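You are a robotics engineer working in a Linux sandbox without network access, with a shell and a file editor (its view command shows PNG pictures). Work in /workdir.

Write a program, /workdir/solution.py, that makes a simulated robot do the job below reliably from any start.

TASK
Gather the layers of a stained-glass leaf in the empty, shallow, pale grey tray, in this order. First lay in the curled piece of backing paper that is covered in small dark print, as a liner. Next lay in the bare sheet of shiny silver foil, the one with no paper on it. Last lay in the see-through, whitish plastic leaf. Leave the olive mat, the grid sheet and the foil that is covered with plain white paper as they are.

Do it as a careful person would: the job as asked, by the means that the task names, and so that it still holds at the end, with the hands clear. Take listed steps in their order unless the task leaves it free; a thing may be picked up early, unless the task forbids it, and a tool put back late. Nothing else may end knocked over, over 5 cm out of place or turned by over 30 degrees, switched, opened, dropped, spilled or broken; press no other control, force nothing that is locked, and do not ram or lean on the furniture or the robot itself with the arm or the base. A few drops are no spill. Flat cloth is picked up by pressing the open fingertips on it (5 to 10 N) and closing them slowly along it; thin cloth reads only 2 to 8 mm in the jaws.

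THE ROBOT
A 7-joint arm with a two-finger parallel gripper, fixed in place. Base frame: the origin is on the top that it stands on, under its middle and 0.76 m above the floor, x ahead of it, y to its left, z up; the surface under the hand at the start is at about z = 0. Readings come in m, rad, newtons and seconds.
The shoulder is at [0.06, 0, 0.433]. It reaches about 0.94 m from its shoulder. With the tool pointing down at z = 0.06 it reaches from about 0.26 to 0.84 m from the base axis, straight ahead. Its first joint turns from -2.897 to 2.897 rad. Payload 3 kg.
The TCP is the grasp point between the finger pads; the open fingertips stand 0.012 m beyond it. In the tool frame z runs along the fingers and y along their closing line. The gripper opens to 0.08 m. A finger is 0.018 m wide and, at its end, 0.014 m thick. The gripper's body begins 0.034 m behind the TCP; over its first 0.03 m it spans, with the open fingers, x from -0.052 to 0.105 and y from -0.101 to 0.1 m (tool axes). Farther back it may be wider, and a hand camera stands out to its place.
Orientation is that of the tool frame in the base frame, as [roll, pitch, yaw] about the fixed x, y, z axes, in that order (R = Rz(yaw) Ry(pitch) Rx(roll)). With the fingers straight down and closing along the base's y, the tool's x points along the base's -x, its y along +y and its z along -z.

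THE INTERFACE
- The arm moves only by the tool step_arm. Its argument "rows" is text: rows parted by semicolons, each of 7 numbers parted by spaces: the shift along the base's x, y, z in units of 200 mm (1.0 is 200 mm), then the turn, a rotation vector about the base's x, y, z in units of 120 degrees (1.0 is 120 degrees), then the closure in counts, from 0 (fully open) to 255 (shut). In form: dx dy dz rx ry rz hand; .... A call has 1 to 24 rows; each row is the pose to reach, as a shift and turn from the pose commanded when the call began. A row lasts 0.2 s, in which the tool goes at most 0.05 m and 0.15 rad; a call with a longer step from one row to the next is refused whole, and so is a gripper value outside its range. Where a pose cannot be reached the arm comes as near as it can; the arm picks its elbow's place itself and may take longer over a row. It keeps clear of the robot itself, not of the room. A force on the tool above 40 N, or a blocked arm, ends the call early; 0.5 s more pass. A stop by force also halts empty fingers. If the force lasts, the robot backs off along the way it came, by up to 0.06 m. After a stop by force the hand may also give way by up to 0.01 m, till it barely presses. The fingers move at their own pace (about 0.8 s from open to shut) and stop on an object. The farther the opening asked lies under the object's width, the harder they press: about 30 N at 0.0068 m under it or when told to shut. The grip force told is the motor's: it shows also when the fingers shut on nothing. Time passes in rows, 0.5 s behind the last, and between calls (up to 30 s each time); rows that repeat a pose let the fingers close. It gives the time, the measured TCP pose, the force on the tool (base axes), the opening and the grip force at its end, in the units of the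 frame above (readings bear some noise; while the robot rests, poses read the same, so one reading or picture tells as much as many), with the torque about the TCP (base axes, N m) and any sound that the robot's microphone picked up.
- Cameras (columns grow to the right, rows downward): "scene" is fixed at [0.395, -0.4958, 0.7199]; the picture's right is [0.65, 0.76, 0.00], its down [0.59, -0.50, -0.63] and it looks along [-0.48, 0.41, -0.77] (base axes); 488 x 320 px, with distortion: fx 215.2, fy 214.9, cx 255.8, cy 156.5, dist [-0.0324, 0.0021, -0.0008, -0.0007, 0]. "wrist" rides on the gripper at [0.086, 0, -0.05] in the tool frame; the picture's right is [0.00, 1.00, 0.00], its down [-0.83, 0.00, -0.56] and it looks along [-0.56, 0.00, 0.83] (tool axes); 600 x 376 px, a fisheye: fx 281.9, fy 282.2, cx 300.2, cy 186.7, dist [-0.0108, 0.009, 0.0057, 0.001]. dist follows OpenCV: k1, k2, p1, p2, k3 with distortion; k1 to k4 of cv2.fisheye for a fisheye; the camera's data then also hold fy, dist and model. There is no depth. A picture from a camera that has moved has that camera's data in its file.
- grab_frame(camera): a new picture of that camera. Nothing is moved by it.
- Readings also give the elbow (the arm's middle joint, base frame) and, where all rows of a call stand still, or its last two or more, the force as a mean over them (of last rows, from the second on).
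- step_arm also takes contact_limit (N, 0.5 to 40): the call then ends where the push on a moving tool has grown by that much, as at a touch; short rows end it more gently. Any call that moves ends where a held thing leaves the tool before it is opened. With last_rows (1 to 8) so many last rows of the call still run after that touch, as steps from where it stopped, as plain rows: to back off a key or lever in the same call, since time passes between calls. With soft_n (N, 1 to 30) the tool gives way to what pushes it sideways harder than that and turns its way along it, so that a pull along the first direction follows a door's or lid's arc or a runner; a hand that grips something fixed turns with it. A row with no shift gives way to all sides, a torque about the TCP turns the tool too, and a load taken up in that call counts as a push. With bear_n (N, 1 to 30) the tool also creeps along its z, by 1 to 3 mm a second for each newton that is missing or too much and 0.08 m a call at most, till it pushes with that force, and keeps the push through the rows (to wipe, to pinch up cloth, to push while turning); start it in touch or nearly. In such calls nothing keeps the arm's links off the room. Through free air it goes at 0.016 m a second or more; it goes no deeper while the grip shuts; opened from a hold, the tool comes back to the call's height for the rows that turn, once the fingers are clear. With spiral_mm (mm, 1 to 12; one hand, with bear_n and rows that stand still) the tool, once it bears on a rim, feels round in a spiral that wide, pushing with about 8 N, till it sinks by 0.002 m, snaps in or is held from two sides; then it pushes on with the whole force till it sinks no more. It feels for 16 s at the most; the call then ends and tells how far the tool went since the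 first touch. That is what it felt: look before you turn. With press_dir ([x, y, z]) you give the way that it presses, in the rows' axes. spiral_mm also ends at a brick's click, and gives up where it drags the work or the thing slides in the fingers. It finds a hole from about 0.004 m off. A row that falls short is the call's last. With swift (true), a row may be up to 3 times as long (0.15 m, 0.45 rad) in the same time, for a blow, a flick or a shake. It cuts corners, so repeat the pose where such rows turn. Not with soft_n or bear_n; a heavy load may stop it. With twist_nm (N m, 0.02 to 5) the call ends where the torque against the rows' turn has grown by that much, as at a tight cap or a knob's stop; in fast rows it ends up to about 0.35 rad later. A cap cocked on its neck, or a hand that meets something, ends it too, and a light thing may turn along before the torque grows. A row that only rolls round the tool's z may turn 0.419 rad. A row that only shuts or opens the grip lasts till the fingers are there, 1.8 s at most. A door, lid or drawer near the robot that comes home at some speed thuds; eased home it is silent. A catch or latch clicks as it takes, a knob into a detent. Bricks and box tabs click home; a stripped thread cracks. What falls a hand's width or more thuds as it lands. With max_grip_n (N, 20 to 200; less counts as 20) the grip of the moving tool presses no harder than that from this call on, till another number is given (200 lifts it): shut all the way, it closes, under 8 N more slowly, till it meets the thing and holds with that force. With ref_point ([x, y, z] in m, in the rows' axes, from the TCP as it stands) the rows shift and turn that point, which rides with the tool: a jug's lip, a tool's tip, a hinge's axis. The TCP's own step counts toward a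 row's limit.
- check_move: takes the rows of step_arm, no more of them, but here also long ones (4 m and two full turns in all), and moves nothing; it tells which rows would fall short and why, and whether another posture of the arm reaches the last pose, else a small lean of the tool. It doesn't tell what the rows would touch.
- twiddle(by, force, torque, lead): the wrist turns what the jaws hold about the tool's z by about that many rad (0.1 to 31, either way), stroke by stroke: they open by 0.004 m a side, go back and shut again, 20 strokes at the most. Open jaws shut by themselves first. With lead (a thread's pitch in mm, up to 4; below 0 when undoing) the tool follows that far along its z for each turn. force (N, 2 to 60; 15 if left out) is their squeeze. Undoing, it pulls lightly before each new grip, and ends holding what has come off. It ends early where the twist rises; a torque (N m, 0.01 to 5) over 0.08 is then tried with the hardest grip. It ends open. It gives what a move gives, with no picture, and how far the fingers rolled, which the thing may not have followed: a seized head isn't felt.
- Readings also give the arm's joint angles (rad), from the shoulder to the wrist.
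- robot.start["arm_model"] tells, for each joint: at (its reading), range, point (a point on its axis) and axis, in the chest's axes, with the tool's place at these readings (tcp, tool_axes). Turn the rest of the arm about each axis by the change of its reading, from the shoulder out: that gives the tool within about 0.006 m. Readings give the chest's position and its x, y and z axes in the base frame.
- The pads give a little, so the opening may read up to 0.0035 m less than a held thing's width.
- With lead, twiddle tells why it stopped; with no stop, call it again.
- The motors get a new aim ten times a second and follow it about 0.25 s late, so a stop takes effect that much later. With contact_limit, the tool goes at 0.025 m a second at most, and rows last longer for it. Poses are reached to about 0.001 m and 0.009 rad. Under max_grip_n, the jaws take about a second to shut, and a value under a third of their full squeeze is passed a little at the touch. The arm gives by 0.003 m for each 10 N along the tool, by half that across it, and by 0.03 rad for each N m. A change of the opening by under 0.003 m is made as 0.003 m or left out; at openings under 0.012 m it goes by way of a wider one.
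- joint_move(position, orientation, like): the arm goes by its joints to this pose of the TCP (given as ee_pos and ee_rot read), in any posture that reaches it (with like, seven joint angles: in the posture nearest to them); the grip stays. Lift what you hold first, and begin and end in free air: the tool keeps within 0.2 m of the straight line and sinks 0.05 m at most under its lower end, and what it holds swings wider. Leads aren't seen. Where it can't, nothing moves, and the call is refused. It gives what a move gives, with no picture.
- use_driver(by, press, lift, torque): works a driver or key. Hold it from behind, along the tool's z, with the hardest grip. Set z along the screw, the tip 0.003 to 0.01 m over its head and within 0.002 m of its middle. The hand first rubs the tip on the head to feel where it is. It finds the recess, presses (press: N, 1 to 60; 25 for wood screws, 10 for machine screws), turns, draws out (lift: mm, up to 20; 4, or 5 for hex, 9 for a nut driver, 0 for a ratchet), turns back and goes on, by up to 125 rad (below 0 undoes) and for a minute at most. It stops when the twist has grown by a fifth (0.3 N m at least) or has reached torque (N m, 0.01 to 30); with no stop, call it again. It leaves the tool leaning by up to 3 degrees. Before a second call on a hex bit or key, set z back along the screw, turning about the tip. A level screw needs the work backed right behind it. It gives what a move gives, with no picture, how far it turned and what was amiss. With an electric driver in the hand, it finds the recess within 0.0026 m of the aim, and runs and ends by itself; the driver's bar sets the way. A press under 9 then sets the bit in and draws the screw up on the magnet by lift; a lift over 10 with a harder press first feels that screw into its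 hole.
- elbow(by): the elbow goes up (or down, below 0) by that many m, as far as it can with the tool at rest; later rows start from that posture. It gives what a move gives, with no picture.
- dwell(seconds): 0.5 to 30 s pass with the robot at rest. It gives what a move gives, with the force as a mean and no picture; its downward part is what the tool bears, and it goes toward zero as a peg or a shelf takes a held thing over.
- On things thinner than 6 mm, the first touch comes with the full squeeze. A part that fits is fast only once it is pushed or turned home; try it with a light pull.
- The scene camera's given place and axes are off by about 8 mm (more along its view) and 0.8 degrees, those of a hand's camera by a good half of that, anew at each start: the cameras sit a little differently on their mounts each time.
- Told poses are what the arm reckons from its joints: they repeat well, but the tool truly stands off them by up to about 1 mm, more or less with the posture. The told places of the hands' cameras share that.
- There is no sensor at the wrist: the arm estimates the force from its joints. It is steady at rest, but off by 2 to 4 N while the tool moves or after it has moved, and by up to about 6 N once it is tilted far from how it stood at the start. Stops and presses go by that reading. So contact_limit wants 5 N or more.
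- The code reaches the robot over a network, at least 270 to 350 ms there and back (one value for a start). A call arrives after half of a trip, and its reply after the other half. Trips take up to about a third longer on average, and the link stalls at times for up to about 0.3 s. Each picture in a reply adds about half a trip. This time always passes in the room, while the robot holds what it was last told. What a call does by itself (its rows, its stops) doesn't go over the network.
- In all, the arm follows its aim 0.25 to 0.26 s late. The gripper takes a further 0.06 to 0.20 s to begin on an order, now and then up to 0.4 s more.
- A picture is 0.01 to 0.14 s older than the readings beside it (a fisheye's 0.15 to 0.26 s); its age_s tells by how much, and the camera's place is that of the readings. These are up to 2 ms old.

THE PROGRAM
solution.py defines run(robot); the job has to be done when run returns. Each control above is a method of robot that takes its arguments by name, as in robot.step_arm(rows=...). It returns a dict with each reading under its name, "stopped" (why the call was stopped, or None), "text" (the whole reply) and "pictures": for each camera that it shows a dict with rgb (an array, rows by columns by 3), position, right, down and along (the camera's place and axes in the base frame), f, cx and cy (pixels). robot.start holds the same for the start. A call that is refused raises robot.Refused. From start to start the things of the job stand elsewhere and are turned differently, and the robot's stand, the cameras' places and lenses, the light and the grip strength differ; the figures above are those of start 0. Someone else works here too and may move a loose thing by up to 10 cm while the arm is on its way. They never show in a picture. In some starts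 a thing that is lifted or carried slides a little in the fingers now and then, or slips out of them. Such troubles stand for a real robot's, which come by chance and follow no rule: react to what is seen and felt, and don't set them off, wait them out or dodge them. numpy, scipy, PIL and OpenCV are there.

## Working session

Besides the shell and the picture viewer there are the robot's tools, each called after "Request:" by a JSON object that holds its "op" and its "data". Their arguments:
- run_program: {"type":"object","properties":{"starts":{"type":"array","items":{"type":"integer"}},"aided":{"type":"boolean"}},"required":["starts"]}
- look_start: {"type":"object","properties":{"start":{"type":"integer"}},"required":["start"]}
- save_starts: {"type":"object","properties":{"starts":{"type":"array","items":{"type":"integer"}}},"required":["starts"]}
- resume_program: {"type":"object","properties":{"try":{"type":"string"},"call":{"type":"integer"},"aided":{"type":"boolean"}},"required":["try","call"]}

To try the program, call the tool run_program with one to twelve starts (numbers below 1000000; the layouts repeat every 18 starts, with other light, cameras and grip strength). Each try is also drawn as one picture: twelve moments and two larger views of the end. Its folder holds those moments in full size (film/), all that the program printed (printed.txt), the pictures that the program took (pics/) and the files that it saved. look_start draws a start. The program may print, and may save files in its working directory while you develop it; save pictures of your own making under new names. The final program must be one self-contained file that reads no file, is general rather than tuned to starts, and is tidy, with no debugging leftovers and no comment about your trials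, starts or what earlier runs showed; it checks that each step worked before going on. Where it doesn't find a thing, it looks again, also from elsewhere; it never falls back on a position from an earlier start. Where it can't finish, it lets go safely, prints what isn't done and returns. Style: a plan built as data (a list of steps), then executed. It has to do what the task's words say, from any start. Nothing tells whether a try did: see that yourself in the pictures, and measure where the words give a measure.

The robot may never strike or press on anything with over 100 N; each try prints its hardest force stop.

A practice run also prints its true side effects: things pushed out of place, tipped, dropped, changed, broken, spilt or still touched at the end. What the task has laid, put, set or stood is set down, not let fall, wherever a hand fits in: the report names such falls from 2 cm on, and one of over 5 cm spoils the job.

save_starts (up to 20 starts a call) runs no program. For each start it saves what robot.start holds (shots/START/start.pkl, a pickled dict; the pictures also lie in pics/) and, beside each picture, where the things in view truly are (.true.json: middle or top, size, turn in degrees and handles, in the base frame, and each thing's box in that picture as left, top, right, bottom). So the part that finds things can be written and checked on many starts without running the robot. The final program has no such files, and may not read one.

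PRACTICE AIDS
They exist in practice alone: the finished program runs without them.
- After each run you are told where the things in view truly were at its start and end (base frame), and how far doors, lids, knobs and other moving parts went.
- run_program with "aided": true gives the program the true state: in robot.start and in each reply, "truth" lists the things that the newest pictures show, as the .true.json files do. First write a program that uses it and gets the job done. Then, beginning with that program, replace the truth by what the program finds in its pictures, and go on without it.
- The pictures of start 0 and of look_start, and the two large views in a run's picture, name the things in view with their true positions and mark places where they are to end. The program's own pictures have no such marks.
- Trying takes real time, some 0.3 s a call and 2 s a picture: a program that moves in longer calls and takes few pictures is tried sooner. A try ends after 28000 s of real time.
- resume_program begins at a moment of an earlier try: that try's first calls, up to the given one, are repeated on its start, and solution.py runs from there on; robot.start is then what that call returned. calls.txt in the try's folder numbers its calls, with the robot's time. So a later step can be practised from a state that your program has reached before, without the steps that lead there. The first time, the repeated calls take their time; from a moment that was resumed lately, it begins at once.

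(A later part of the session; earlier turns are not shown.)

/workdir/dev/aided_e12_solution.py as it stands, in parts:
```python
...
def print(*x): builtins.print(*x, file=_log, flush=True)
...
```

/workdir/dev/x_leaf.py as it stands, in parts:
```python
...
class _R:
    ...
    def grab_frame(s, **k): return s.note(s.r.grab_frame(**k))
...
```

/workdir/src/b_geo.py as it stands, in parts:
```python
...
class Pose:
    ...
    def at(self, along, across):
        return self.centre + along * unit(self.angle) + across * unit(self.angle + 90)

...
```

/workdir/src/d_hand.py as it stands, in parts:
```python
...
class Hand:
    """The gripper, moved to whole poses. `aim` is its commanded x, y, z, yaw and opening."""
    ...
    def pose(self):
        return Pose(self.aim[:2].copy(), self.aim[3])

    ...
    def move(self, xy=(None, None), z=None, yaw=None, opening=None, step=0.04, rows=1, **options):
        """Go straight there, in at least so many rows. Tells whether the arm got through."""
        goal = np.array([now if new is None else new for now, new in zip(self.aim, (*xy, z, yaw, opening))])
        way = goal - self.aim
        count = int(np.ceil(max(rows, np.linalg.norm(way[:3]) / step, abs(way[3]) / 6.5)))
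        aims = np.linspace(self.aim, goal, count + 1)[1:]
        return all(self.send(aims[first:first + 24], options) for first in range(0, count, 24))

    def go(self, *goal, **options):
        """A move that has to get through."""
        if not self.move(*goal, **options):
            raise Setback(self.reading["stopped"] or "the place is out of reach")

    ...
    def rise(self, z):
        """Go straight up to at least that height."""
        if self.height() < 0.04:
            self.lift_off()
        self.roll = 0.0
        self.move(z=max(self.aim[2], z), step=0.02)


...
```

View /tmp/m.png

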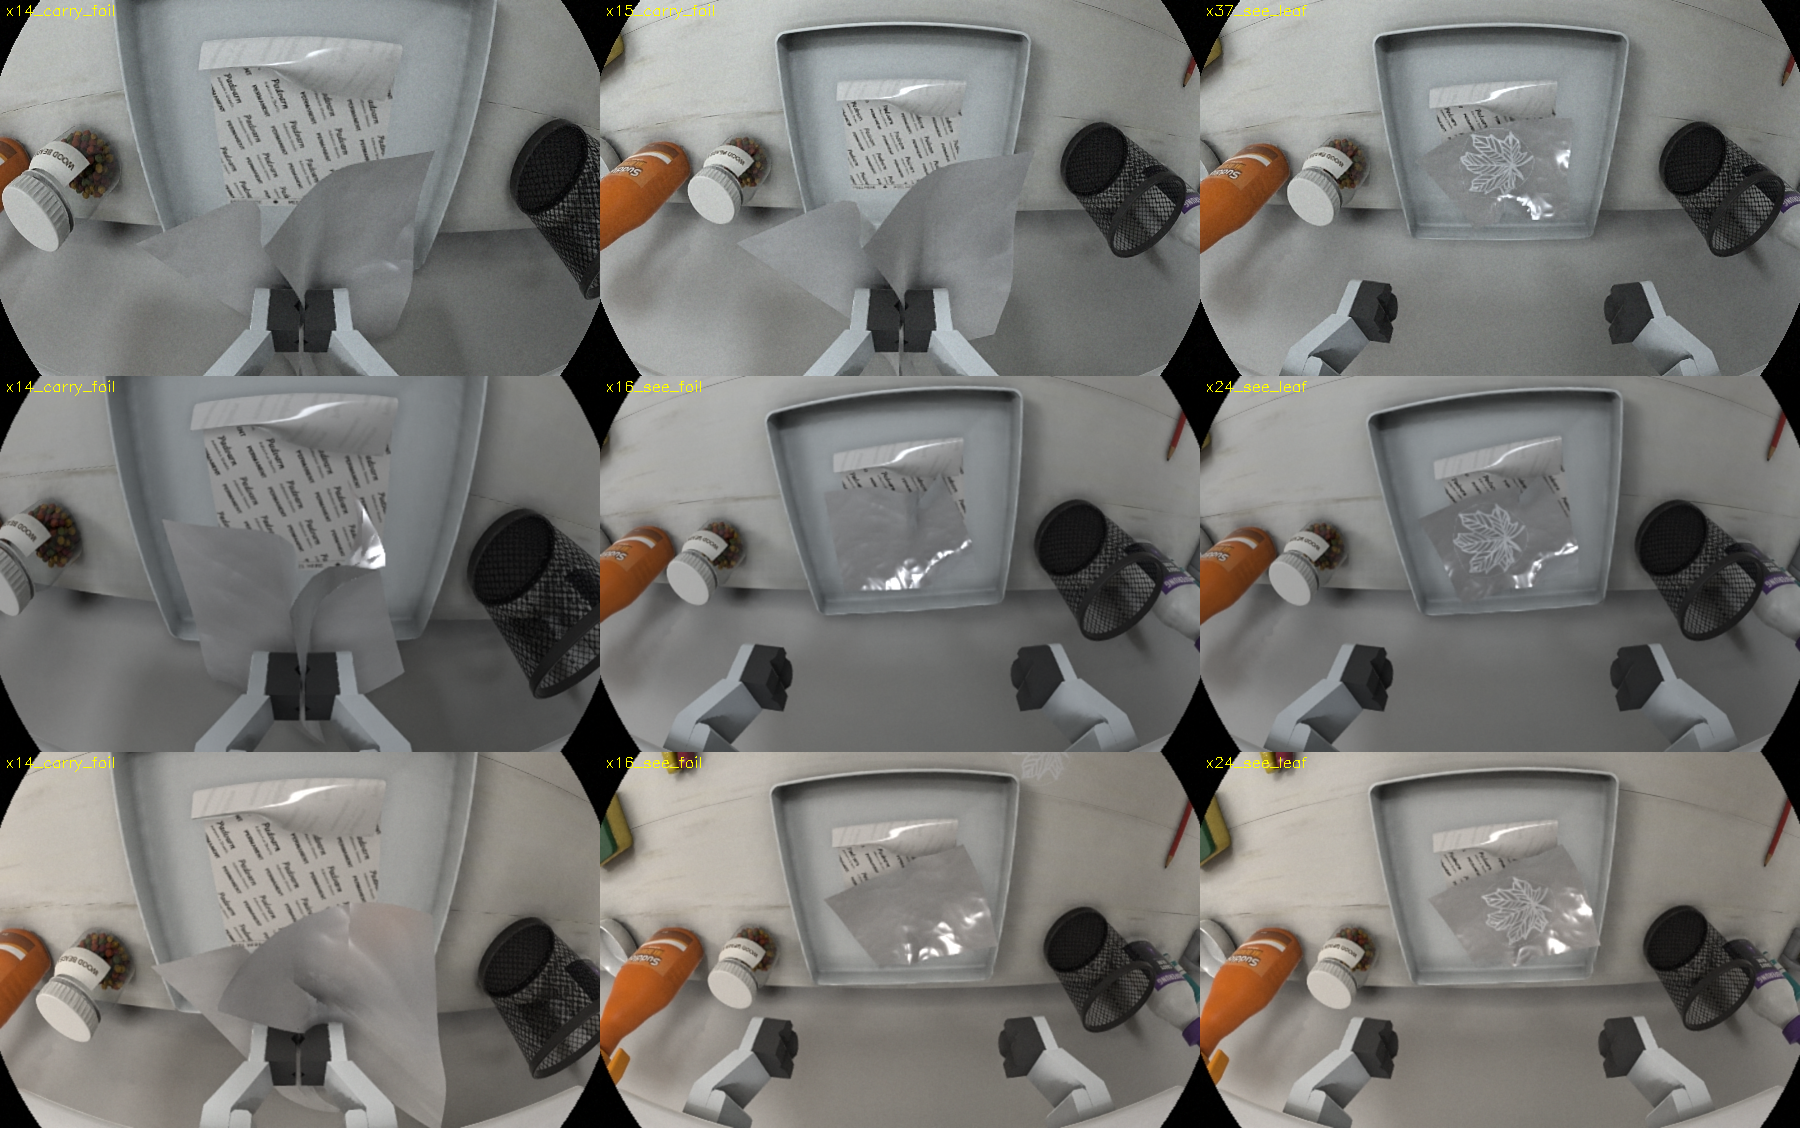

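```bash
cd /workdir; for s in 465 478; do echo "#### $s"; sed -n '/== pick up the foil/,$p' runs/046_start$s/log.txt | grep -v "find_leaf \[" | cut -c1-200; done
```

```text
#### 465
== pick up the foil
  #56 t115 p[580.7,100.6,59.9] y94 r+0.4 F[0.5,-0.2,0.1] w66.0 g0.0   flat  c[580,100,0] top0 o1.0 [[514,45,0],[653,55,0],[646,155,0],[507,145,0]]
  #57 t118 p[580.4,101.0,14.7] y94 r+0.4 F[1.6,-0.5,0.1] w66.0 g0.1 contact_limit   flat  c[580,100,0] top0 o1.0 [[514,45,0],[653,55,0],[646,155,0],[507,145,0]]
  #58 t119 p[580.5,100.9,13.0] y94 r+0.1 F[1.0,0.1,4.5] w66.0 g0.2   flat  c[580,100,0] top0 o1.0 [[514,45,0],[653,55,0],[646,155,0],[507,145,0]]
  #59 t120 p[580.9,101.1,13.0] y94 r-0.0 F[-1.2,-0.7,7.6] w66.0 g0.1   flat  c[581,100,0] top0 o1.0 [[514,45,0],[654,55,0],[647,155,0],[507,145,0]]
  #60 t130 p[580.6,101.0,13.0] y94 r-0.1 F[-0.4,0.1,7.9] w5.1 g3.6   flat  c[582,101,6] top24 o0.69 [[554,44,3],[631,59,6],[624,154,7],[535,138,17]]
  #61 t131 p[579.6,100.4,25.8] y94 r-0.0 F[0.9,-0.6,-1.4] w1.7 g26.1   flat  c[582,100,11] top35 o0.64 [[573,41,5],[627,58,0],[620,154,0],[529,128,3]]
  #64 pic x13_pick_foil p[580, 100, 100] w1.7
    find_foil [635, 221] a1 r0.00 | flat  c[582,100,84] top109 o0.63 [[573,41,79],[626,58,71],[617,154,67],[530,128,74]]
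== carry the foil to the tray
  #68 pic x14_carry_foil p[208, 585, 100] w1.7
    find_tray [214, 560] a95 r1.09 | tray[214, 562] -85.0
== lay the foil in
  #70 t147 p[208.0,585.9,50.0] y95 r+0.3 F[0.0,-1.2,0.2] w1.7 g26.0 contact_limit   flat  c[210,585,34] top59 o0.59 [[203,527,29],[255,545,20],[244,641,17],[157,613,24]]
  #71 t148 p[207.9,585.7,50.0] y95 r+0.3 F[-0.1,-1.2,0.2] w1.7 g26.0   flat  c[210,585,34] top59 o0.61 [[203,527,29],[255,545,20],[244,640,17],[157,612,24]]
  #72 pic x15_lay_foil p[208, 586, 50] w1.7
    find_tray [213, 559] a96 r0.79 | tray[214, 562] -85.0
  #73 t151 p[208.0,585.7,50.0] y95 r+0.3 F[0.0,-1.1,0.2] w1.7 g26.0   flat  c[210,585,34] top59 o0.61 [[203,527,29],[255,545,20],[244,640,17],[157,612,24]]
  #74 t153 p[208.7,585.4,20.3] y95 r+0.3 F[0.2,-1.1,1.4] w1.7 g26.2 contact_limit   flat  c[212,585,12] top31 o0.63 [[206,527,13],[259,545,5],[249,640,7],[165,612,31]]
  #75 t154 p[208.8,585.6,18.2] y95 r+0.3 F[1.3,-1.5,2.8] w1.7 g26.3   flat  c[212,585,11] top34 o0.59 [[204,527,13],[258,545,10],[249,640,11],[172,608,34]]
  #76 t156 p[208.7,585.3,18.1] y95 r+0.3 F[1.2,-1.2,1.5] w11.6 g0.1   flat  c[210,584,11] top30 o0.67 [[199,527,13],[258,542,10],[252,638,12],[162,608,30]]
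== smooth the foil out
  #77 t158 p[208.7,586.4,17.4] y95 r+0.1 F[1.3,-1.9,8.6] w11.6 g0.0 bear_n   flat  c[211,585,11] top33 o0.64 [[199,528,13],[258,543,9],[252,639,13],[165,608,33]]
  #78 t160 p[208.4,587.1,17.5] y95 r-0.0 F[1.4,0.7,8.3] w29.9 g0.1 bear_n   flat  c[211,586,11] top30 o0.73 [[190,528,11],[267,545,10],[262,641,11],[151,605,30]]
  #79 t162 p[208.7,587.7,17.3] y95 r+0.0 F[0.6,-0.3,8.4] w49.6 g0.1 bear_n   flat  c[215,585,11] top29 o0.78 [[183,531,17],[279,549,11],[264,644,17],[152,598,29]]
== see the foil lie in the tray
  #80 t163 p[208.4,585.1,25.9] y95 r+0.1 F[2.1,-0.2,-0.4] w50.3 g0.1   flat  c[216,583,11] top34 o0.81 [[187,527,16],[275,544,9],[267,641,11],[155,599,34]]
  #81 t165 p[208.3,585.3,69.5] y95 r+0.1 F[0.2,0.0,-1.3] w50.3 g0.1   flat  c[216,583,11] top34 o0.81 [[187,527,16],[275,544,9],[267,641,11],[155,599,34]]
    find_tray [214, 559] a95 r2.11 | tray[214, 562] -85.0
    find_tray [218, 544] a95 r1.25 | tray[214, 562] -85.0
    find_tray [215, 562] a95 r0.88 | tray[214, 562] -85.0
    find_tray [223, 476] a95 r0.59 | tray[214, 562] -85.0
  #85 pic x16_see_foil p[214, 550, 170] w79.9
    find_tray [214, 560] a95 r1.86 | tray[214, 562] -85.0
    find_foil_in_tray [216, 588] a185 r2.59 | flat  c[216,583,11] top34 o0.81 [[187,527,16],[275,544,9],[267,641,11],[155,599,34]]
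== find the plastic leaf
  #88 pic x17_find_leaf p[134, 391, 170] w79.9
  #91 pic x18_find_leaf p[135, 391, 109] w79.9
== draw the leaf clear of the tray
== pick up the leaf
  check every row is in reach
  #93 t186 p[141.2,403.4,59.3] y105 r+0.9 F[0.3,-1.6,-0.4] w54.1 g0.2   aceta c[135,402,0] top0 o1.0 [[101,393,0],[145,367,0],[164,410,0],[127,436,0]]
  #94 t189 p[141.6,403.5,14.5] y105 r+0.9 F[0.6,-0.7,1.2] w54.1 g0.0 contact_limit   aceta c[135,402,0] top0 o1.0 [[101,393,0],[145,367,0],[164,410,0],[127,436,0]]
  #95 t191 p[141.5,403.3,12.9] y105 r+0.9 F[-0.4,-2.0,6.8] w54.1 g0.0 bear_n   aceta c[135,402,0] top0 o1.0 [[101,394,0],[145,367,0],[164,410,0],[127,436,0]]
  #96 t193 p[153.5,406.9,13.1] y105 r+1.0 F[-2.0,-0.7,5.9] w24.1 g4.5 bear_n   aceta c[154,407,8] top20 o0.82 [[126,400,0],[167,376,10],[163,410,1],[150,439,11]]
  #97 t194 p[153.8,406.0,23.2] y105 r+0.8 F[0.7,-0.2,-1.7] w22.8 g1.0   aceta c[152,406,17] top29 o0.77 [[128,400,0],[163,373,21],[163,409,11],[145,439,23]]
  #98 t196 p[153.6,405.6,64.0] y105 r+0.2 F[0.2,-1.3,-1.9] w22.8 g0.4   aceta c[151,405,58] top70 o0.69 [[136,402,33],[161,372,62],[163,409,52],[143,438,64]]
  #99 t197 p[153.7,406.3,64.7] y105 r+0.2 F[0.3,-0.2,-1.8] w22.8 g0.5   aceta c[151,406,58] top71 o0.68 [[136,403,34],[161,373,62],[163,410,53],[143,439,64]]
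  #100 pic x19_pick_leaf p[154, 406, 65] w22.8
== carry the leaf to the tray
  #101 t199 p[215.8,589.0,64.4] y95 r+0.0 F[-0.1,-0.9,-0.5] w22.8 g0.9   aceta c[214,589,58] top70 o0.71 [[198,589,33],[217,554,62],[226,590,53],[211,623,64]]
  #102 t200 p[215.2,588.2,64.1] y95 r+0.1 F[0.0,-0.3,-0.1] w22.8 g0.6   aceta c[213,588,58] top70 o0.7 [[197,588,33],[216,554,61],[226,590,52],[211,622,64]]
  #103 t202 p[215.2,588.2,64.1] y95 r+0.1 F[0.1,-0.2,-0.1] w22.8 g1.1   aceta c[213,588,58] top70 o0.7 [[197,588,33],[216,554,61],[226,590,52],[211,622,64]]
  #104 pic x20_carry_leaf p[215, 588, 64] w22.8
    find_tray [215, 560] a95 r0.85 | tray[214, 562] -85.0
== lay the leaf in
  #105 t204 p[216.1,588.6,63.8] y95 r+0.1 F[-0.5,-0.9,-0.5] w22.8 g0.5   aceta c[214,589,58] top70 o0.71 [[198,589,33],[217,554,61],[227,590,52],[212,622,64]]
  #106 t206 p[216.6,588.6,43.8] y95 r+0.1 F[0.3,0.1,-0.2] w22.8 g0.5 contact_limit   aceta c[214,589,38] top50 o0.71 [[199,589,13],[218,554,41],[227,590,32],[212,622,44]]
  #107 t207 p[216.5,588.5,44.0] y95 r+0.1 F[0.3,0.1,-0.2] w22.8 g0.9   aceta c[214,589,38] top50 o0.71 [[198,589,13],[218,554,41],[227,590,32],[212,622,44]]
  #108 pic x21_lay_leaf p[216, 588, 44] w22.8
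    find_tray [206, 630] a96 r0.61 | tray[214, 562] -85.0
!! SETBACK Setback('the tray does not show where it stood')
  #109 t209 p[216.5,587.9,63.9] y95 r+0.1 F[1.7,-1.2,-0.9] w22.8 g1.0   aceta c[214,588,57] top70 o0.71 [[198,588,33],[217,553,61],[227,589,52],[212,622,64]]
  #110 t210 p[216.9,587.9,64.2] y95 r+0.1 F[1.6,-0.8,-0.6] w22.8 g0.9   aceta c[215,588,58] top70 o0.71 [[199,588,33],[218,553,61],[227,589,52],[212,622,64]]
  #111 pic x22_lay_leaf p[217, 588, 64] w22.8
== carry the leaf to the tray
  #112 t212 p[216.9,587.9,64.2] y95 r+0.1 F[1.6,-0.9,-0.5] w22.8 g1.0   aceta c[215,588,58] top70 o0.71 [[199,588,33],[218,553,61],[227,589,52],[212,622,64]]
  #113 t213 p[216.9,587.9,64.2] y95 r+0.1 F[1.5,-0.9,-0.6] w22.8 g0.2   aceta c[215,588,58] top70 o0.71 [[199,588,33],[218,553,61],[227,589,52],[212,622,64]]
  #114 t214 p[216.9,587.9,64.2] y95 r+0.1 F[1.6,-0.9,-0.6] w22.8 g0.4   aceta c[215,588,58] top70 o0.71 [[199,588,33],[218,553,61],[227,589,52],[212,622,64]]
  #115 pic x23_carry_leaf p[217, 588, 64] w22.8
    find_tray [215, 559] a96 r0.89 | tray[214, 562] -85.0
== lay the leaf in
  #116 t217 p[216.9,587.9,64.2] y96 r+0.1 F[1.9,-0.5,-0.9] w22.8 g0.4   aceta c[215,588,58] top70 o0.7 [[199,588,33],[219,553,61],[227,590,52],[212,622,64]]
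  #117 t219 p[216.7,587.6,44.1] y96 r+0.1 F[0.1,-0.4,0.5] w22.8 g0.7 contact_limit   aceta c[214,588,38] top50 o0.71 [[198,588,13],[218,553,41],[227,589,32],[211,621,44]]
  #118 t220 p[216.5,587.6,44.3] y96 r+0.1 F[0.0,-0.5,0.6] w22.8 g0.8   aceta c[214,588,38] top50 o0.7 [[198,588,13],[218,553,42],[227,589,33],[211,621,44]]
  #119 t221 p[216.6,587.4,35.4] y96 r+0.1 F[-0.2,-0.9,-0.2] w22.8 g0.3 contact_limit   aceta c[214,588,29] top42 o0.7 [[198,587,5],[219,553,33],[227,589,24],[212,621,36]]
  #120 t223 p[225.9,588.6,21.6] y96 r+0.2 F[0.1,-0.8,1.2] w22.8 g0.5   aceta c[224,589,16] top28 o0.84 [[197,587,5],[232,555,16],[236,590,10],[225,622,20]]
  #121 t226 p[239.1,589.7,21.4] y96 r+0.2 F[-1.7,-0.1,-0.4] w49.6 g0.0   aceta c[227,589,9] top12 o1.0 [[193,586,6],[230,553,11],[256,591,6],[225,623,10]]
== see the leaf lie in the tray
  #122 t227 p[238.8,589.5,33.7] y96 r+0.2 F[0.4,-0.8,-1.5] w49.6 g0.0   aceta c[227,588,11] top15 o1.0 [[193,586,5],[230,553,10],[256,591,8],[225,623,13]]
  #123 t229 p[239.6,588.8,69.6] y96 r-0.2 F[0.4,1.0,-1.3] w49.6 g0.0   aceta c[227,588,11] top15 o1.0 [[193,586,5],[230,553,10],[256,591,8],[225,623,13]]
    find_tray [214, 559] a95 r2.11 | tray[214, 562] -85.0
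    find_tray [218, 544] a95 r1.25 | tray[214, 562] -85.0
    find_tray [215, 562] a95 r0.88 | tray[214, 562] -85.0
    find_tray [223, 476] a95 r0.59 | tray[214, 562] -85.0
  #127 pic x24_see_leaf p[215, 549, 170] w79.6
    find_tray [214, 560] a95 r1.87 | tray[214, 562] -85.0
    find_leaf_in_tray [230, 584] a0 r3.72 | aceta c[227,588,11] top15 o1.0 [[193,586,5],[230,553,10],[256,591,8],[225,623,13]]
END tray[214, 562] -85.0 print c[211,548,7] top21 o0.78 [[263,529,5],[243,617,4],[151,596,4],[170,530,4]] flat  c[213,587,12] top39 o0.85 [[188,527,17],[281,561,21],[252,651,17],[155,599,39]] aceta c[
#### 478
== pick up the foil
  #60 t126 p[581.4,99.4,60.4] y94 r+0.2 F[1.1,-0.6,-1.0] w66.0 g0.0   flat  c[580,100,0] top0 o1.0 [[514,45,0],[653,55,0],[646,155,0],[507,145,0]]
  #61 t129 p[581.7,99.1,15.0] y94 r+0.2 F[0.7,-1.1,-0.1] w66.0 g0.0 contact_limit   flat  c[580,100,0] top0 o1.0 [[514,45,0],[653,55,0],[646,155,0],[507,145,0]]
  #62 t130 p[582.0,99.2,13.7] y94 r+0.1 F[0.7,-1.1,2.4] w66.0 g0.0   flat  c[580,100,0] top0 o1.0 [[514,45,0],[654,55,0],[647,155,0],[507,145,0]]
  #63 t131 p[582.2,99.3,13.5] y94 r-0.1 F[-0.1,-1.0,5.7] w66.0 g0.0   flat  c[581,100,0] top0 o1.0 [[514,45,0],[654,55,0],[647,155,0],[507,145,0]]
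  #64 t136 p[581.8,99.7,13.7] y94 r+0.1 F[0.3,-0.8,5.0] w1.7 g39.9   flat  c[577,98,12] top43 o0.64 [[569,34,34],[634,78,11],[585,163,0],[529,124,43]]
  #65 t138 p[581.1,99.6,26.6] y94 r+0.2 F[0.4,-1.5,-1.1] w1.7 g40.0   flat  c[576,98,23] top52 o0.66 [[566,33,45],[634,77,8],[585,163,12],[524,122,52]]
  #68 pic x13_pick_foil p[581, 99, 100] w1.7
    find_foil [637, 198] a1 r0.00 | flat  c[577,97,96] top126 o0.64 [[566,32,118],[634,77,81],[585,162,86],[524,122,126]]
== carry the foil to the tray
  #72 pic x14_carry_foil p[240, 554, 101] w1.7
    find_tray [244, 529] a92 r1.00 | tray[243, 528] -88.0
== lay the foil in
  #74 t153 p[239.9,554.8,50.3] y92 r+0.1 F[0.0,-0.3,0.5] w1.7 g40.0 contact_limit   flat  c[235,552,46] top75 o0.66 [[222,488,68],[292,530,32],[246,617,36],[183,579,75]]
  #75 t154 p[240.0,554.8,50.4] y92 r+0.1 F[0.0,-0.4,0.4] w1.7 g39.9   flat  c[235,552,46] top75 o0.67 [[222,487,68],[292,530,32],[246,617,36],[183,578,75]]
  #76 pic x15_lay_foil p[240, 555, 50] w1.7
    find_tray [244, 529] a92 r1.15 | tray[243, 528] -88.0
  #77 t157 p[239.9,554.7,50.4] y92 r+0.1 F[0.0,-0.3,0.4] w1.7 g39.3   flat  c[235,552,46] top75 o0.66 [[222,488,68],[292,530,32],[246,617,36],[183,579,75]]
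  #78 t159 p[240.8,554.6,20.9] y92 r+0.1 F[0.4,0.2,1.5] w1.7 g39.7 contact_limit   flat  c[236,552,18] top46 o0.68 [[222,487,37],[293,530,11],[247,616,7],[184,578,46]]
  #79 t160 p[240.5,554.6,18.5] y92 r+0.1 F[0.9,0.0,1.1] w1.7 g40.1   flat  c[235,552,16] top45 o0.68 [[223,486,34],[292,530,14],[247,617,6],[182,576,45]]
  #80 t162 p[240.4,554.6,18.5] y92 r+0.1 F[0.7,-0.1,0.5] w12.2 g0.1   flat  c[232,552,16] top44 o0.71 [[215,485,34],[292,529,14],[249,617,10],[178,577,44]]
== smooth the foil out
  #81 t164 p[240.5,555.4,18.0] y92 r-0.0 F[0.5,-1.0,8.7] w12.5 g0.7 bear_n   flat  c[232,551,13] top45 o0.76 [[210,482,14],[291,532,18],[248,618,8],[179,566,45]]
  #82 t166 p[240.5,555.9,18.0] y92 r-0.1 F[0.9,-0.4,8.5] w29.8 g0.1 bear_n   flat  c[231,551,13] top47 o0.81 [[201,483,11],[299,535,18],[252,618,4],[178,565,47]]
  #83 t168 p[240.6,556.6,17.8] y92 r+0.0 F[0.2,-1.6,8.6] w49.4 g0.0 bear_n   flat  c[230,553,10] top23 o0.96 [[199,484,17],[305,534,16],[263,617,4],[156,571,23]]
== see the foil lie in the tray
  #84 t170 p[240.2,554.5,25.7] y92 r+0.3 F[0.1,-1.3,-2.2] w49.9 g0.1   flat  c[229,551,14] top31 o0.93 [[197,484,29],[304,532,20],[261,615,5],[157,571,31]]
  #85 t172 p[240.2,554.2,70.4] y92 r-0.2 F[0.2,0.2,-2.0] w49.9 g0.1   flat  c[229,551,14] top31 o0.93 [[197,484,29],[304,532,20],[261,615,5],[157,571,31]]
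  #89 pic x16_see_foil p[243, 519, 170] w79.7
    find_tray [244, 528] a92 r2.11 | tray[243, 528] -88.0
    find_foil_in_tray [227, 555] a182 r2.79 | flat  c[229,551,14] top31 o0.93 [[197,484,29],[304,532,20],[261,615,5],[157,571,31]]
== find the plastic leaf
  #92 pic x17_find_leaf p[134, 391, 170] w79.7
  #95 pic x18_find_leaf p[135, 393, 110] w79.7
== draw the leaf clear of the tray
  #96 t186 p[130.6,395.9,60.5] y52 r-0.0 F[-0.1,-0.9,0.0] w13.7 g0.0   aceta c[135,402,0] top0 o1.0 [[101,393,0],[145,367,0],[164,410,0],[127,436,0]]
  #97 t188 p[130.4,396.0,15.2] y52 r-0.1 F[0.2,-1.9,0.1] w13.7 g0.1 contact_limit   aceta c[135,402,0] top0 o1.0 [[101,393,0],[145,367,0],[164,410,0],[127,436,0]]
  #98 t190 p[130.3,396.2,13.6] y52 r+0.0 F[0.2,-1.4,2.1] w13.7 g0.0   aceta c[135,402,0] top0 o1.0 [[101,393,0],[145,367,0],[164,410,0],[127,436,0]]
  #99 t191 p[130.3,396.4,13.6] y52 r+0.0 F[0.1,-3.1,7.5] w13.7 g0.0   aceta c[135,402,0] top0 o1.0 [[101,393,0],[145,367,0],[164,410,0],[127,436,0]]
  #100 t192 p[123.9,387.3,13.4] y52 r+0.0 F[0.7,0.6,6.2] w13.7 g0.1   aceta c[129,393,0] top0 o1.0 [[95,385,0],[139,359,0],[158,401,0],[121,427,0]]
  #101 t194 p[122.5,386.4,26.8] y52 r+0.0 F[0.0,0.2,-0.7] w13.7 g0.0   aceta c[128,393,0] top0 o1.0 [[95,384,0],[138,358,0],[158,401,0],[120,427,0]]
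  #102 t196 p[122.8,386.3,70.2] y52 r+0.0 F[0.3,-0.8,-1.2] w13.7 g0.0   aceta c[128,393,0] top0 o1.0 [[95,384,0],[138,358,0],[158,401,0],[120,427,0]]
  #106 pic x19_draw_leaf p[136, 393, 170] w79.4
  #109 pic x20_draw_leaf p[129, 384, 110] w79.4
== pick up the leaf
  check every row is in reach
  #111 t206 p[136.6,394.3,59.1] y90 r+0.5 F[-0.8,-1.0,-0.9] w54.5 g0.1   aceta c[128,393,0] top0 o1.0 [[95,384,0],[138,358,0],[158,401,0],[120,427,0]]
  #112 t208 p[137.3,394.1,15.0] y90 r+0.5 F[-0.4,-1.8,-1.1] w54.5 g0.0 contact_limit   aceta c[128,393,0] top0 o1.0 [[95,384,0],[138,358,0],[158,401,0],[120,427,0]]
  #113 t210 p[137.3,394.7,13.5] y90 r+0.8 F[-1.6,-2.1,-0.5] w54.5 g0.1 bear_n  STOP stopped in row 4: the force on the tool passed its limit at 40 N (the readings are from after the stop); the c aceta
  #114 t212 p[148.5,394.9,13.4] y90 r+1.1 F[-2.2,-0.5,4.0] w23.0 g2.9 bear_n   aceta c[143,393,6] top16 o0.89 [[113,382,0],[153,362,15],[158,402,2],[137,426,0]]
  #115 t214 p[148.8,395.1,25.9] y90 r+1.1 F[-1.4,-0.7,-1.3] w22.6 g0.8   aceta c[142,392,16] top29 o0.85 [[117,379,0],[154,361,26],[158,402,15],[134,424,9]]
  #116 t216 p[148.7,394.3,64.8] y90 r+0.0 F[-0.6,-1.2,-1.0] w22.6 g0.7   aceta c[140,390,50] top66 o0.77 [[121,374,28],[150,359,65],[159,401,54],[132,421,39]]
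  #117 t217 p[149.2,394.5,64.9] y90 r+0.0 F[-0.6,-1.3,-1.0] w22.6 g1.0   aceta c[140,390,50] top66 o0.77 [[121,374,28],[151,360,65],[159,401,54],[133,421,39]]
  #118 pic x21_pick_leaf p[149, 394, 65] w22.6
== carry the leaf to the tray
  #119 t220 p[227.7,554.9,64.9] y92 r-0.1 F[-0.6,-1.3,-1.2] w22.6 g0.1   aceta c[219,550,50] top66 o0.74 [[200,533,28],[230,520,65],[237,562,54],[210,581,38]]
  #120 t220 p[227.2,555.0,65.8] y92 r-0.2 F[-0.4,-1.2,-1.0] w22.6 g0.5   aceta c[218,550,51] top67 o0.75 [[200,534,29],[230,520,65],[237,562,55],[210,581,39]]
  #121 t222 p[227.2,554.9,65.7] y92 r-0.2 F[-0.4,-1.1,-1.0] w22.6 g0.4   aceta c[218,550,51] top67 o0.75 [[200,534,29],[230,520,65],[237,562,55],[210,581,39]]
  #122 pic x22_carry_leaf p[227, 555, 66] w22.6
    find_tray [244, 529] a92 r1.25 | tray[243, 528] -88.0
== lay the leaf in
  #123 t224 p[226.9,555.6,65.7] y92 r-0.2 F[-0.3,-1.2,-0.6] w22.6 g0.5   aceta c[218,551,51] top67 o0.78 [[199,535,29],[229,521,65],[236,563,55],[209,582,39]]
  #124 t226 p[227.2,556.0,45.2] y92 r-0.2 F[-0.4,-0.3,-0.2] w22.6 g0.3 contact_limit   aceta c[218,551,30] top47 o0.77 [[200,535,9],[230,521,45],[237,563,34],[210,582,19]]
  #125 t227 p[227.2,556.1,45.3] y92 r-0.2 F[-0.4,-0.3,-0.1] w22.6 g0.4   aceta c[218,551,30] top47 o0.78 [[200,535,9],[230,521,45],[237,563,34],[210,582,19]]
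  #126 pic x23_lay_leaf p[227, 556, 45] w22.6
    find_tray [244, 530] a92 r1.10 | tray[243, 528] -88.0
  #127 t229 p[227.2,556.1,45.3] y92 r-0.2 F[-0.4,-0.3,-0.1] w22.6 g0.4   aceta c[218,551,30] top47 o0.78 [[200,535,9],[230,521,45],[237,563,34],[210,582,19]]
  #128 t230 p[227.4,556.2,36.5] y92 r-0.3 F[0.3,-0.5,0.0] w22.6 g0.9 contact_limit   aceta c[217,552,23] top38 o0.89 [[193,536,7],[231,522,35],[237,563,26],[207,582,13]]
  #129 t233 p[237.8,555.9,22.8] y92 r-0.2 F[1.1,-0.2,-0.2] w22.6 g1.1   aceta c[226,551,12] top24 o0.97 [[198,536,5],[241,521,21],[247,563,12],[214,582,6]]
  #130 t235 p[249.9,556.3,21.8] y92 r-0.2 F[0.9,-1.4,0.3] w49.7 g0.1   aceta c[226,551,9] top15 o1.0 [[194,537,5],[240,519,15],[252,563,8],[213,583,7]]
== see the leaf lie in the tray
  #131 t237 p[250.0,556.7,35.3] y92 r-0.2 F[-0.6,-2.1,-1.4] w49.7 g0.1   aceta c[226,551,12] top17 o1.0 [[195,537,8],[241,519,16],[252,564,11],[213,583,7]]
  #132 t238 p[249.9,556.3,70.0] y92 r-0.2 F[-1.6,-0.9,-3.0] w49.7 g0.0   aceta c[226,551,12] top17 o1.0 [[195,537,8],[241,519,16],[252,564,11],[213,583,7]]
  #136 pic x24_see_leaf p[244, 520, 170] w79.7
    find_tray [244, 528] a92 r2.05 | tray[243, 528] -88.0
    find_leaf_in_tray [226, 546] a0 r3.39 | aceta c[226,551,12] top17 o1.0 [[195,537,8],[241,519,16],[252,564,11],[213,583,7]]
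END tray[243, 528] -88.0 print c[240,517,7] top20 o0.77 [[289,499,4],[279,582,4],[186,571,4],[198,503,4]] flat  c[226,554,11] top34 o0.95 [[196,487,24],[301,537,12],[259,618,4],[155,569,34]] aceta c[2
```

```bash
cd /workdir; cat dev/b.sh; ls dev; grep -n "smooth" -r dev/*.py | grep -v "chart\|\.smooth(" | head -20; for s in 114 215 235 237 439 465 478 491; do echo $s $(grep -A3 "== smooth" runs/046_start$s/log.txt | tail -1 | cut -c1-8) $(grep -A2 "== see the foil" runs/046_start$s/log.txt | tail -1 | sed 's/.*flat//'); done
```

```text
#!/bin/bash
cd /workdir; cat src/*.py "$@" > solution.py; python -m py_compile solution.py && python -m pyflakes solution.py 2>/dev/null; wc -l solution.py
aided_e12_solution.py
b.sh
chain.py
common.py
e1.py
e10.py
e11.py
e12.py
e2.py
e3.py
e4.py
e5.py
e6.py
e7.py
e8.py
e9.py
fk.py
geo.py
lib.py
mk.sh
mont.py
probe1.py
probe2.py
probe3.py
probe4.py
probe5.py
spy.py
tw1.py
tw2.py
tw3.py
tw4.py
tw5.py
x_leaf.py
xsum.py
xv1.py
dev/e4.py:8:        press(a, (0.58,0.1), tool(4), 0.02, 5); grip(a, 0.07); look(a,'smoothed','flat foil'); lift(a,'flat foil','after2')
114 #74 t1 c[225,543,7] top16 o1.0 [[171,486,16],[298,504,6],[283,602,6],[153,581,5]]
215 #141 t c[237,552,11] top31 o0.91 [[180,501,8],[306,523,19],[273,607,17],[180,595,18]]
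235 #83 t1 c[194,528,7] top17 o1.0 [[136,475,17],[265,485,8],[255,584,8],[124,570,5]]
237 #79 t1 c[200,551,10] top25 o1.0 [[144,497,25],[270,506,12],[261,605,18],[129,592,16]]
439 #83 t1 c[205,563,8] top24 o1.0 [[140,513,11],[272,515,7],[268,614,5],[139,604,15]]
465 #79 t1 c[216,583,11] top34 o0.81 [[187,527,16],[275,544,9],[267,641,11],[155,599,34]]
478 #83 t1 c[229,551,14] top31 o0.93 [[197,484,29],[304,532,20],[261,615,5],[157,571,31]]
491 #77 t1 c[218,553,8] top24 o1.0 [[151,518,24],[275,493,7],[291,591,10],[162,612,5]]
```

```bash
cd /workdir; cat > dev/x_smooth.py <<'EOF'


def _foil(rep):
    for t in rep.get('truth') or []:
        if 'flat foil' in t['name']:
            return f"c{[round(v*1e3) for v in t['centre']]} top{round(t.get('top_z',0)*1e3)} o{t.get('lies_open')} "+str([[round(v*1e3) for v in c] for c in t.get('own_corners', [])]).replace(' ', '')
def run(robot):
    hand = Hand(robot)
    print('start', _foil(robot.start))
    for opening in (0.062, 0.076):
        hand.move(opening=opening, rows=4, bear_n=9)
        print(opening, hand.reading['stopped'], hand.reading['wrist_force'], _foil(hand.reading))
    hand.rise(0.07)
    print('up', _foil(hand.reading))
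    hand.go(hand.pose().at(-0.03, 0), 0.14)
    robot.grab_frame(camera='wrist')
EOF
dev/b.sh dev/x_smooth.py
```

```text
991 solution.py
```

Request:
{"op": "resume_program", "data": {"try": "046_start465", "call": 79, "aided": true}}

```text
start 465: the program ran to its end; ended at 170 s after 6 calls; force stops 0; side effects: none; picture: runs/047_start465/film.png
truly, at the start (base frame, m): printed backing paper middle [0.298, 0.165, 0.004], its own corners [[0.289, 0.118, 0.01], [0.357, 0.119, 0.001], [0.356, 0.213, 0.0], [0.287, 0.212, 0.01]], 77% lying open; marker tray middle [0.214, 0.562, 0.011], turned -85.0 degrees; flat foil piece middle [0.58, 0.1, 0.0], its own corners [[0.514, 0.045, 0.0], [0.653, 0.055, 0.0], [0.646, 0.155, 0.0], [0.507, 0.145, 0.0]], 100% lying open; uncolored acetate leaf middle [0.135, 0.402, 0.0], its own corners [[0.101, 0.393, 0.0], [0.145, 0.367, 0.0], [0.164, 0.41, 0.0], [0.127, 0.436, 0.0]], 100% lying open; embossing folder cover middle [-0.3, 0.422, 0.049], turned to -0.0 degrees (shut 0.0, open 99.0); pencil middle [-0.07, 0.4, 0.004], turned 80.0 degrees; press bed middle [-0.3, 0.425, 0.04], slid to 0.0 (shut 0.0, open 0.23); eraser middle [-0.12, 0.285, 0.006], turned 15.0 degrees; glue bottle middle [-0.05, 0.6, 0.088], turned 0.0 degrees; glue stick middle [-0.12, 0.61, 0.049], turned 0.0 degrees; press crank middle [-0.415, 0.299, 0.103], turned to 0.0 degrees (shut 0.0, open 360.0); press roller middle [-0.415, 0.425, 0.071], turned to 0.0 degrees (shut 0.0, open 360.0); tape dispenser middle [-0.27, 0.595, 0.036], turned 0.0 degrees; pen pot middle [0.05, 0.585, 0.049], turned 0.0 degrees; cream card middle [-0.105, 0.14, 0.0], its own corners [[-0.05, 0.068, 0.0], [-0.055, 0.216, 0.0], [-0.16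, 0.212, 0.0], [-0.155, 0.064, 0.0]], 100% lying open; embossing press middle [-0.415, 0.425, 0.059], turned 0.0 degrees
truly, at the end (base frame, m): printed backing paper middle [0.215, 0.548, 0.007], its own corners [[0.266, 0.525, 0.005], [0.253, 0.614, 0.004], [0.16, 0.6, 0.004], [0.174, 0.533, 0.004]], 78% lying open; marker tray middle [0.214, 0.562, 0.011], turned -85.0 degrees; flat foil piece middle [0.22, 0.583, 0.011], its own corners [[0.184, 0.528, 0.015], [0.286, 0.547, 0.01], [0.27, 0.642, 0.014], [0.156, 0.6, 0.033]], 83% lying open; uncolored acetate leaf middle [0.135, 0.402, 0.0], its own corners [[0.101, 0.393, 0.0], [0.145, 0.367, 0.0], [0.164, 0.41, 0.0], [0.127, 0.436, 0.0]], 100% lying open; pen pot middle [0.05, 0.585, 0.049], turned 0.0 degrees; lid middle [0.39, 0.59, 0.066], turned 0.0 degrees; bead jar middle [0.39, 0.59, 0.034], turned 0.0 degrees; bone folder middle [0.263, 0.39, 0.003], turned 8.0 degrees; alcohol spray bottle trigger middle [0.469, 0.59, 0.18], turned to -0.0 degrees (shut 0.0, open 20.0); glue bottle middle [-0.05, 0.6, 0.088], turned 0.0 degrees; fine tip cap middle [0.419, 0.385, 0.007], turned 176.0 degrees; alcohol spray bottle middle [0.5, 0.59, 0.112], turned 0.0 degrees; fine tip cap middle [0.437, 0.386, 0.007], turned 9.0 degrees; marker middle [0.413, 0.308, 0.008], turned 176.0 degrees; marker middle [0.384, 0.274, 0.008], turned 53.0 degrees; glue stick middle [-0.12, 0.61, 0.049], turned 0.0 degrees
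truly, parts that move: embossing folder cover turns from 0 (shut) to 99 (open) degrees: -0 at the start, -0 to -0 on the way, -0 at the end; press bed slides from 0 (shut) to 230 (open) mm: 0 at the start, 0 to 0 on the way, 0 at the end; press crank turns from 0 (shut) to 360 (open) degrees: 0 at the start, 0 to 0 on the way, 0 at the end; press roller turns from 0 (shut) to 360 (open) degrees: 0 at the start, 0 to 0 on the way, 0 at the end; alcohol spray bottle trigger turns from 0 (shut) to 20 (open) degrees: -0 at the start, -0 to -0 on the way, -0 at the end
start c[215, 585, 11] top29 o0.78 [[183,531,17],[279,549,11],[264,644,17],[152,598,29]]
0.062 None [0.7, -1.5, 9.3] c[219, 585, 11] top29 o0.78 [[185,531,17],[284,550,12],[268,643,19],[156,595,29]]
0.076 None [0.4, 0.4, 8.7] c[220, 585, 12] top29 o0.76 [[179,538,25],[287,552,15],[271,640,22],[154,599,29]]
up c[220, 583, 11] top33 o0.83 [[184,528,15],[286,547,10],[270,642,14],[156,600,33]]
```

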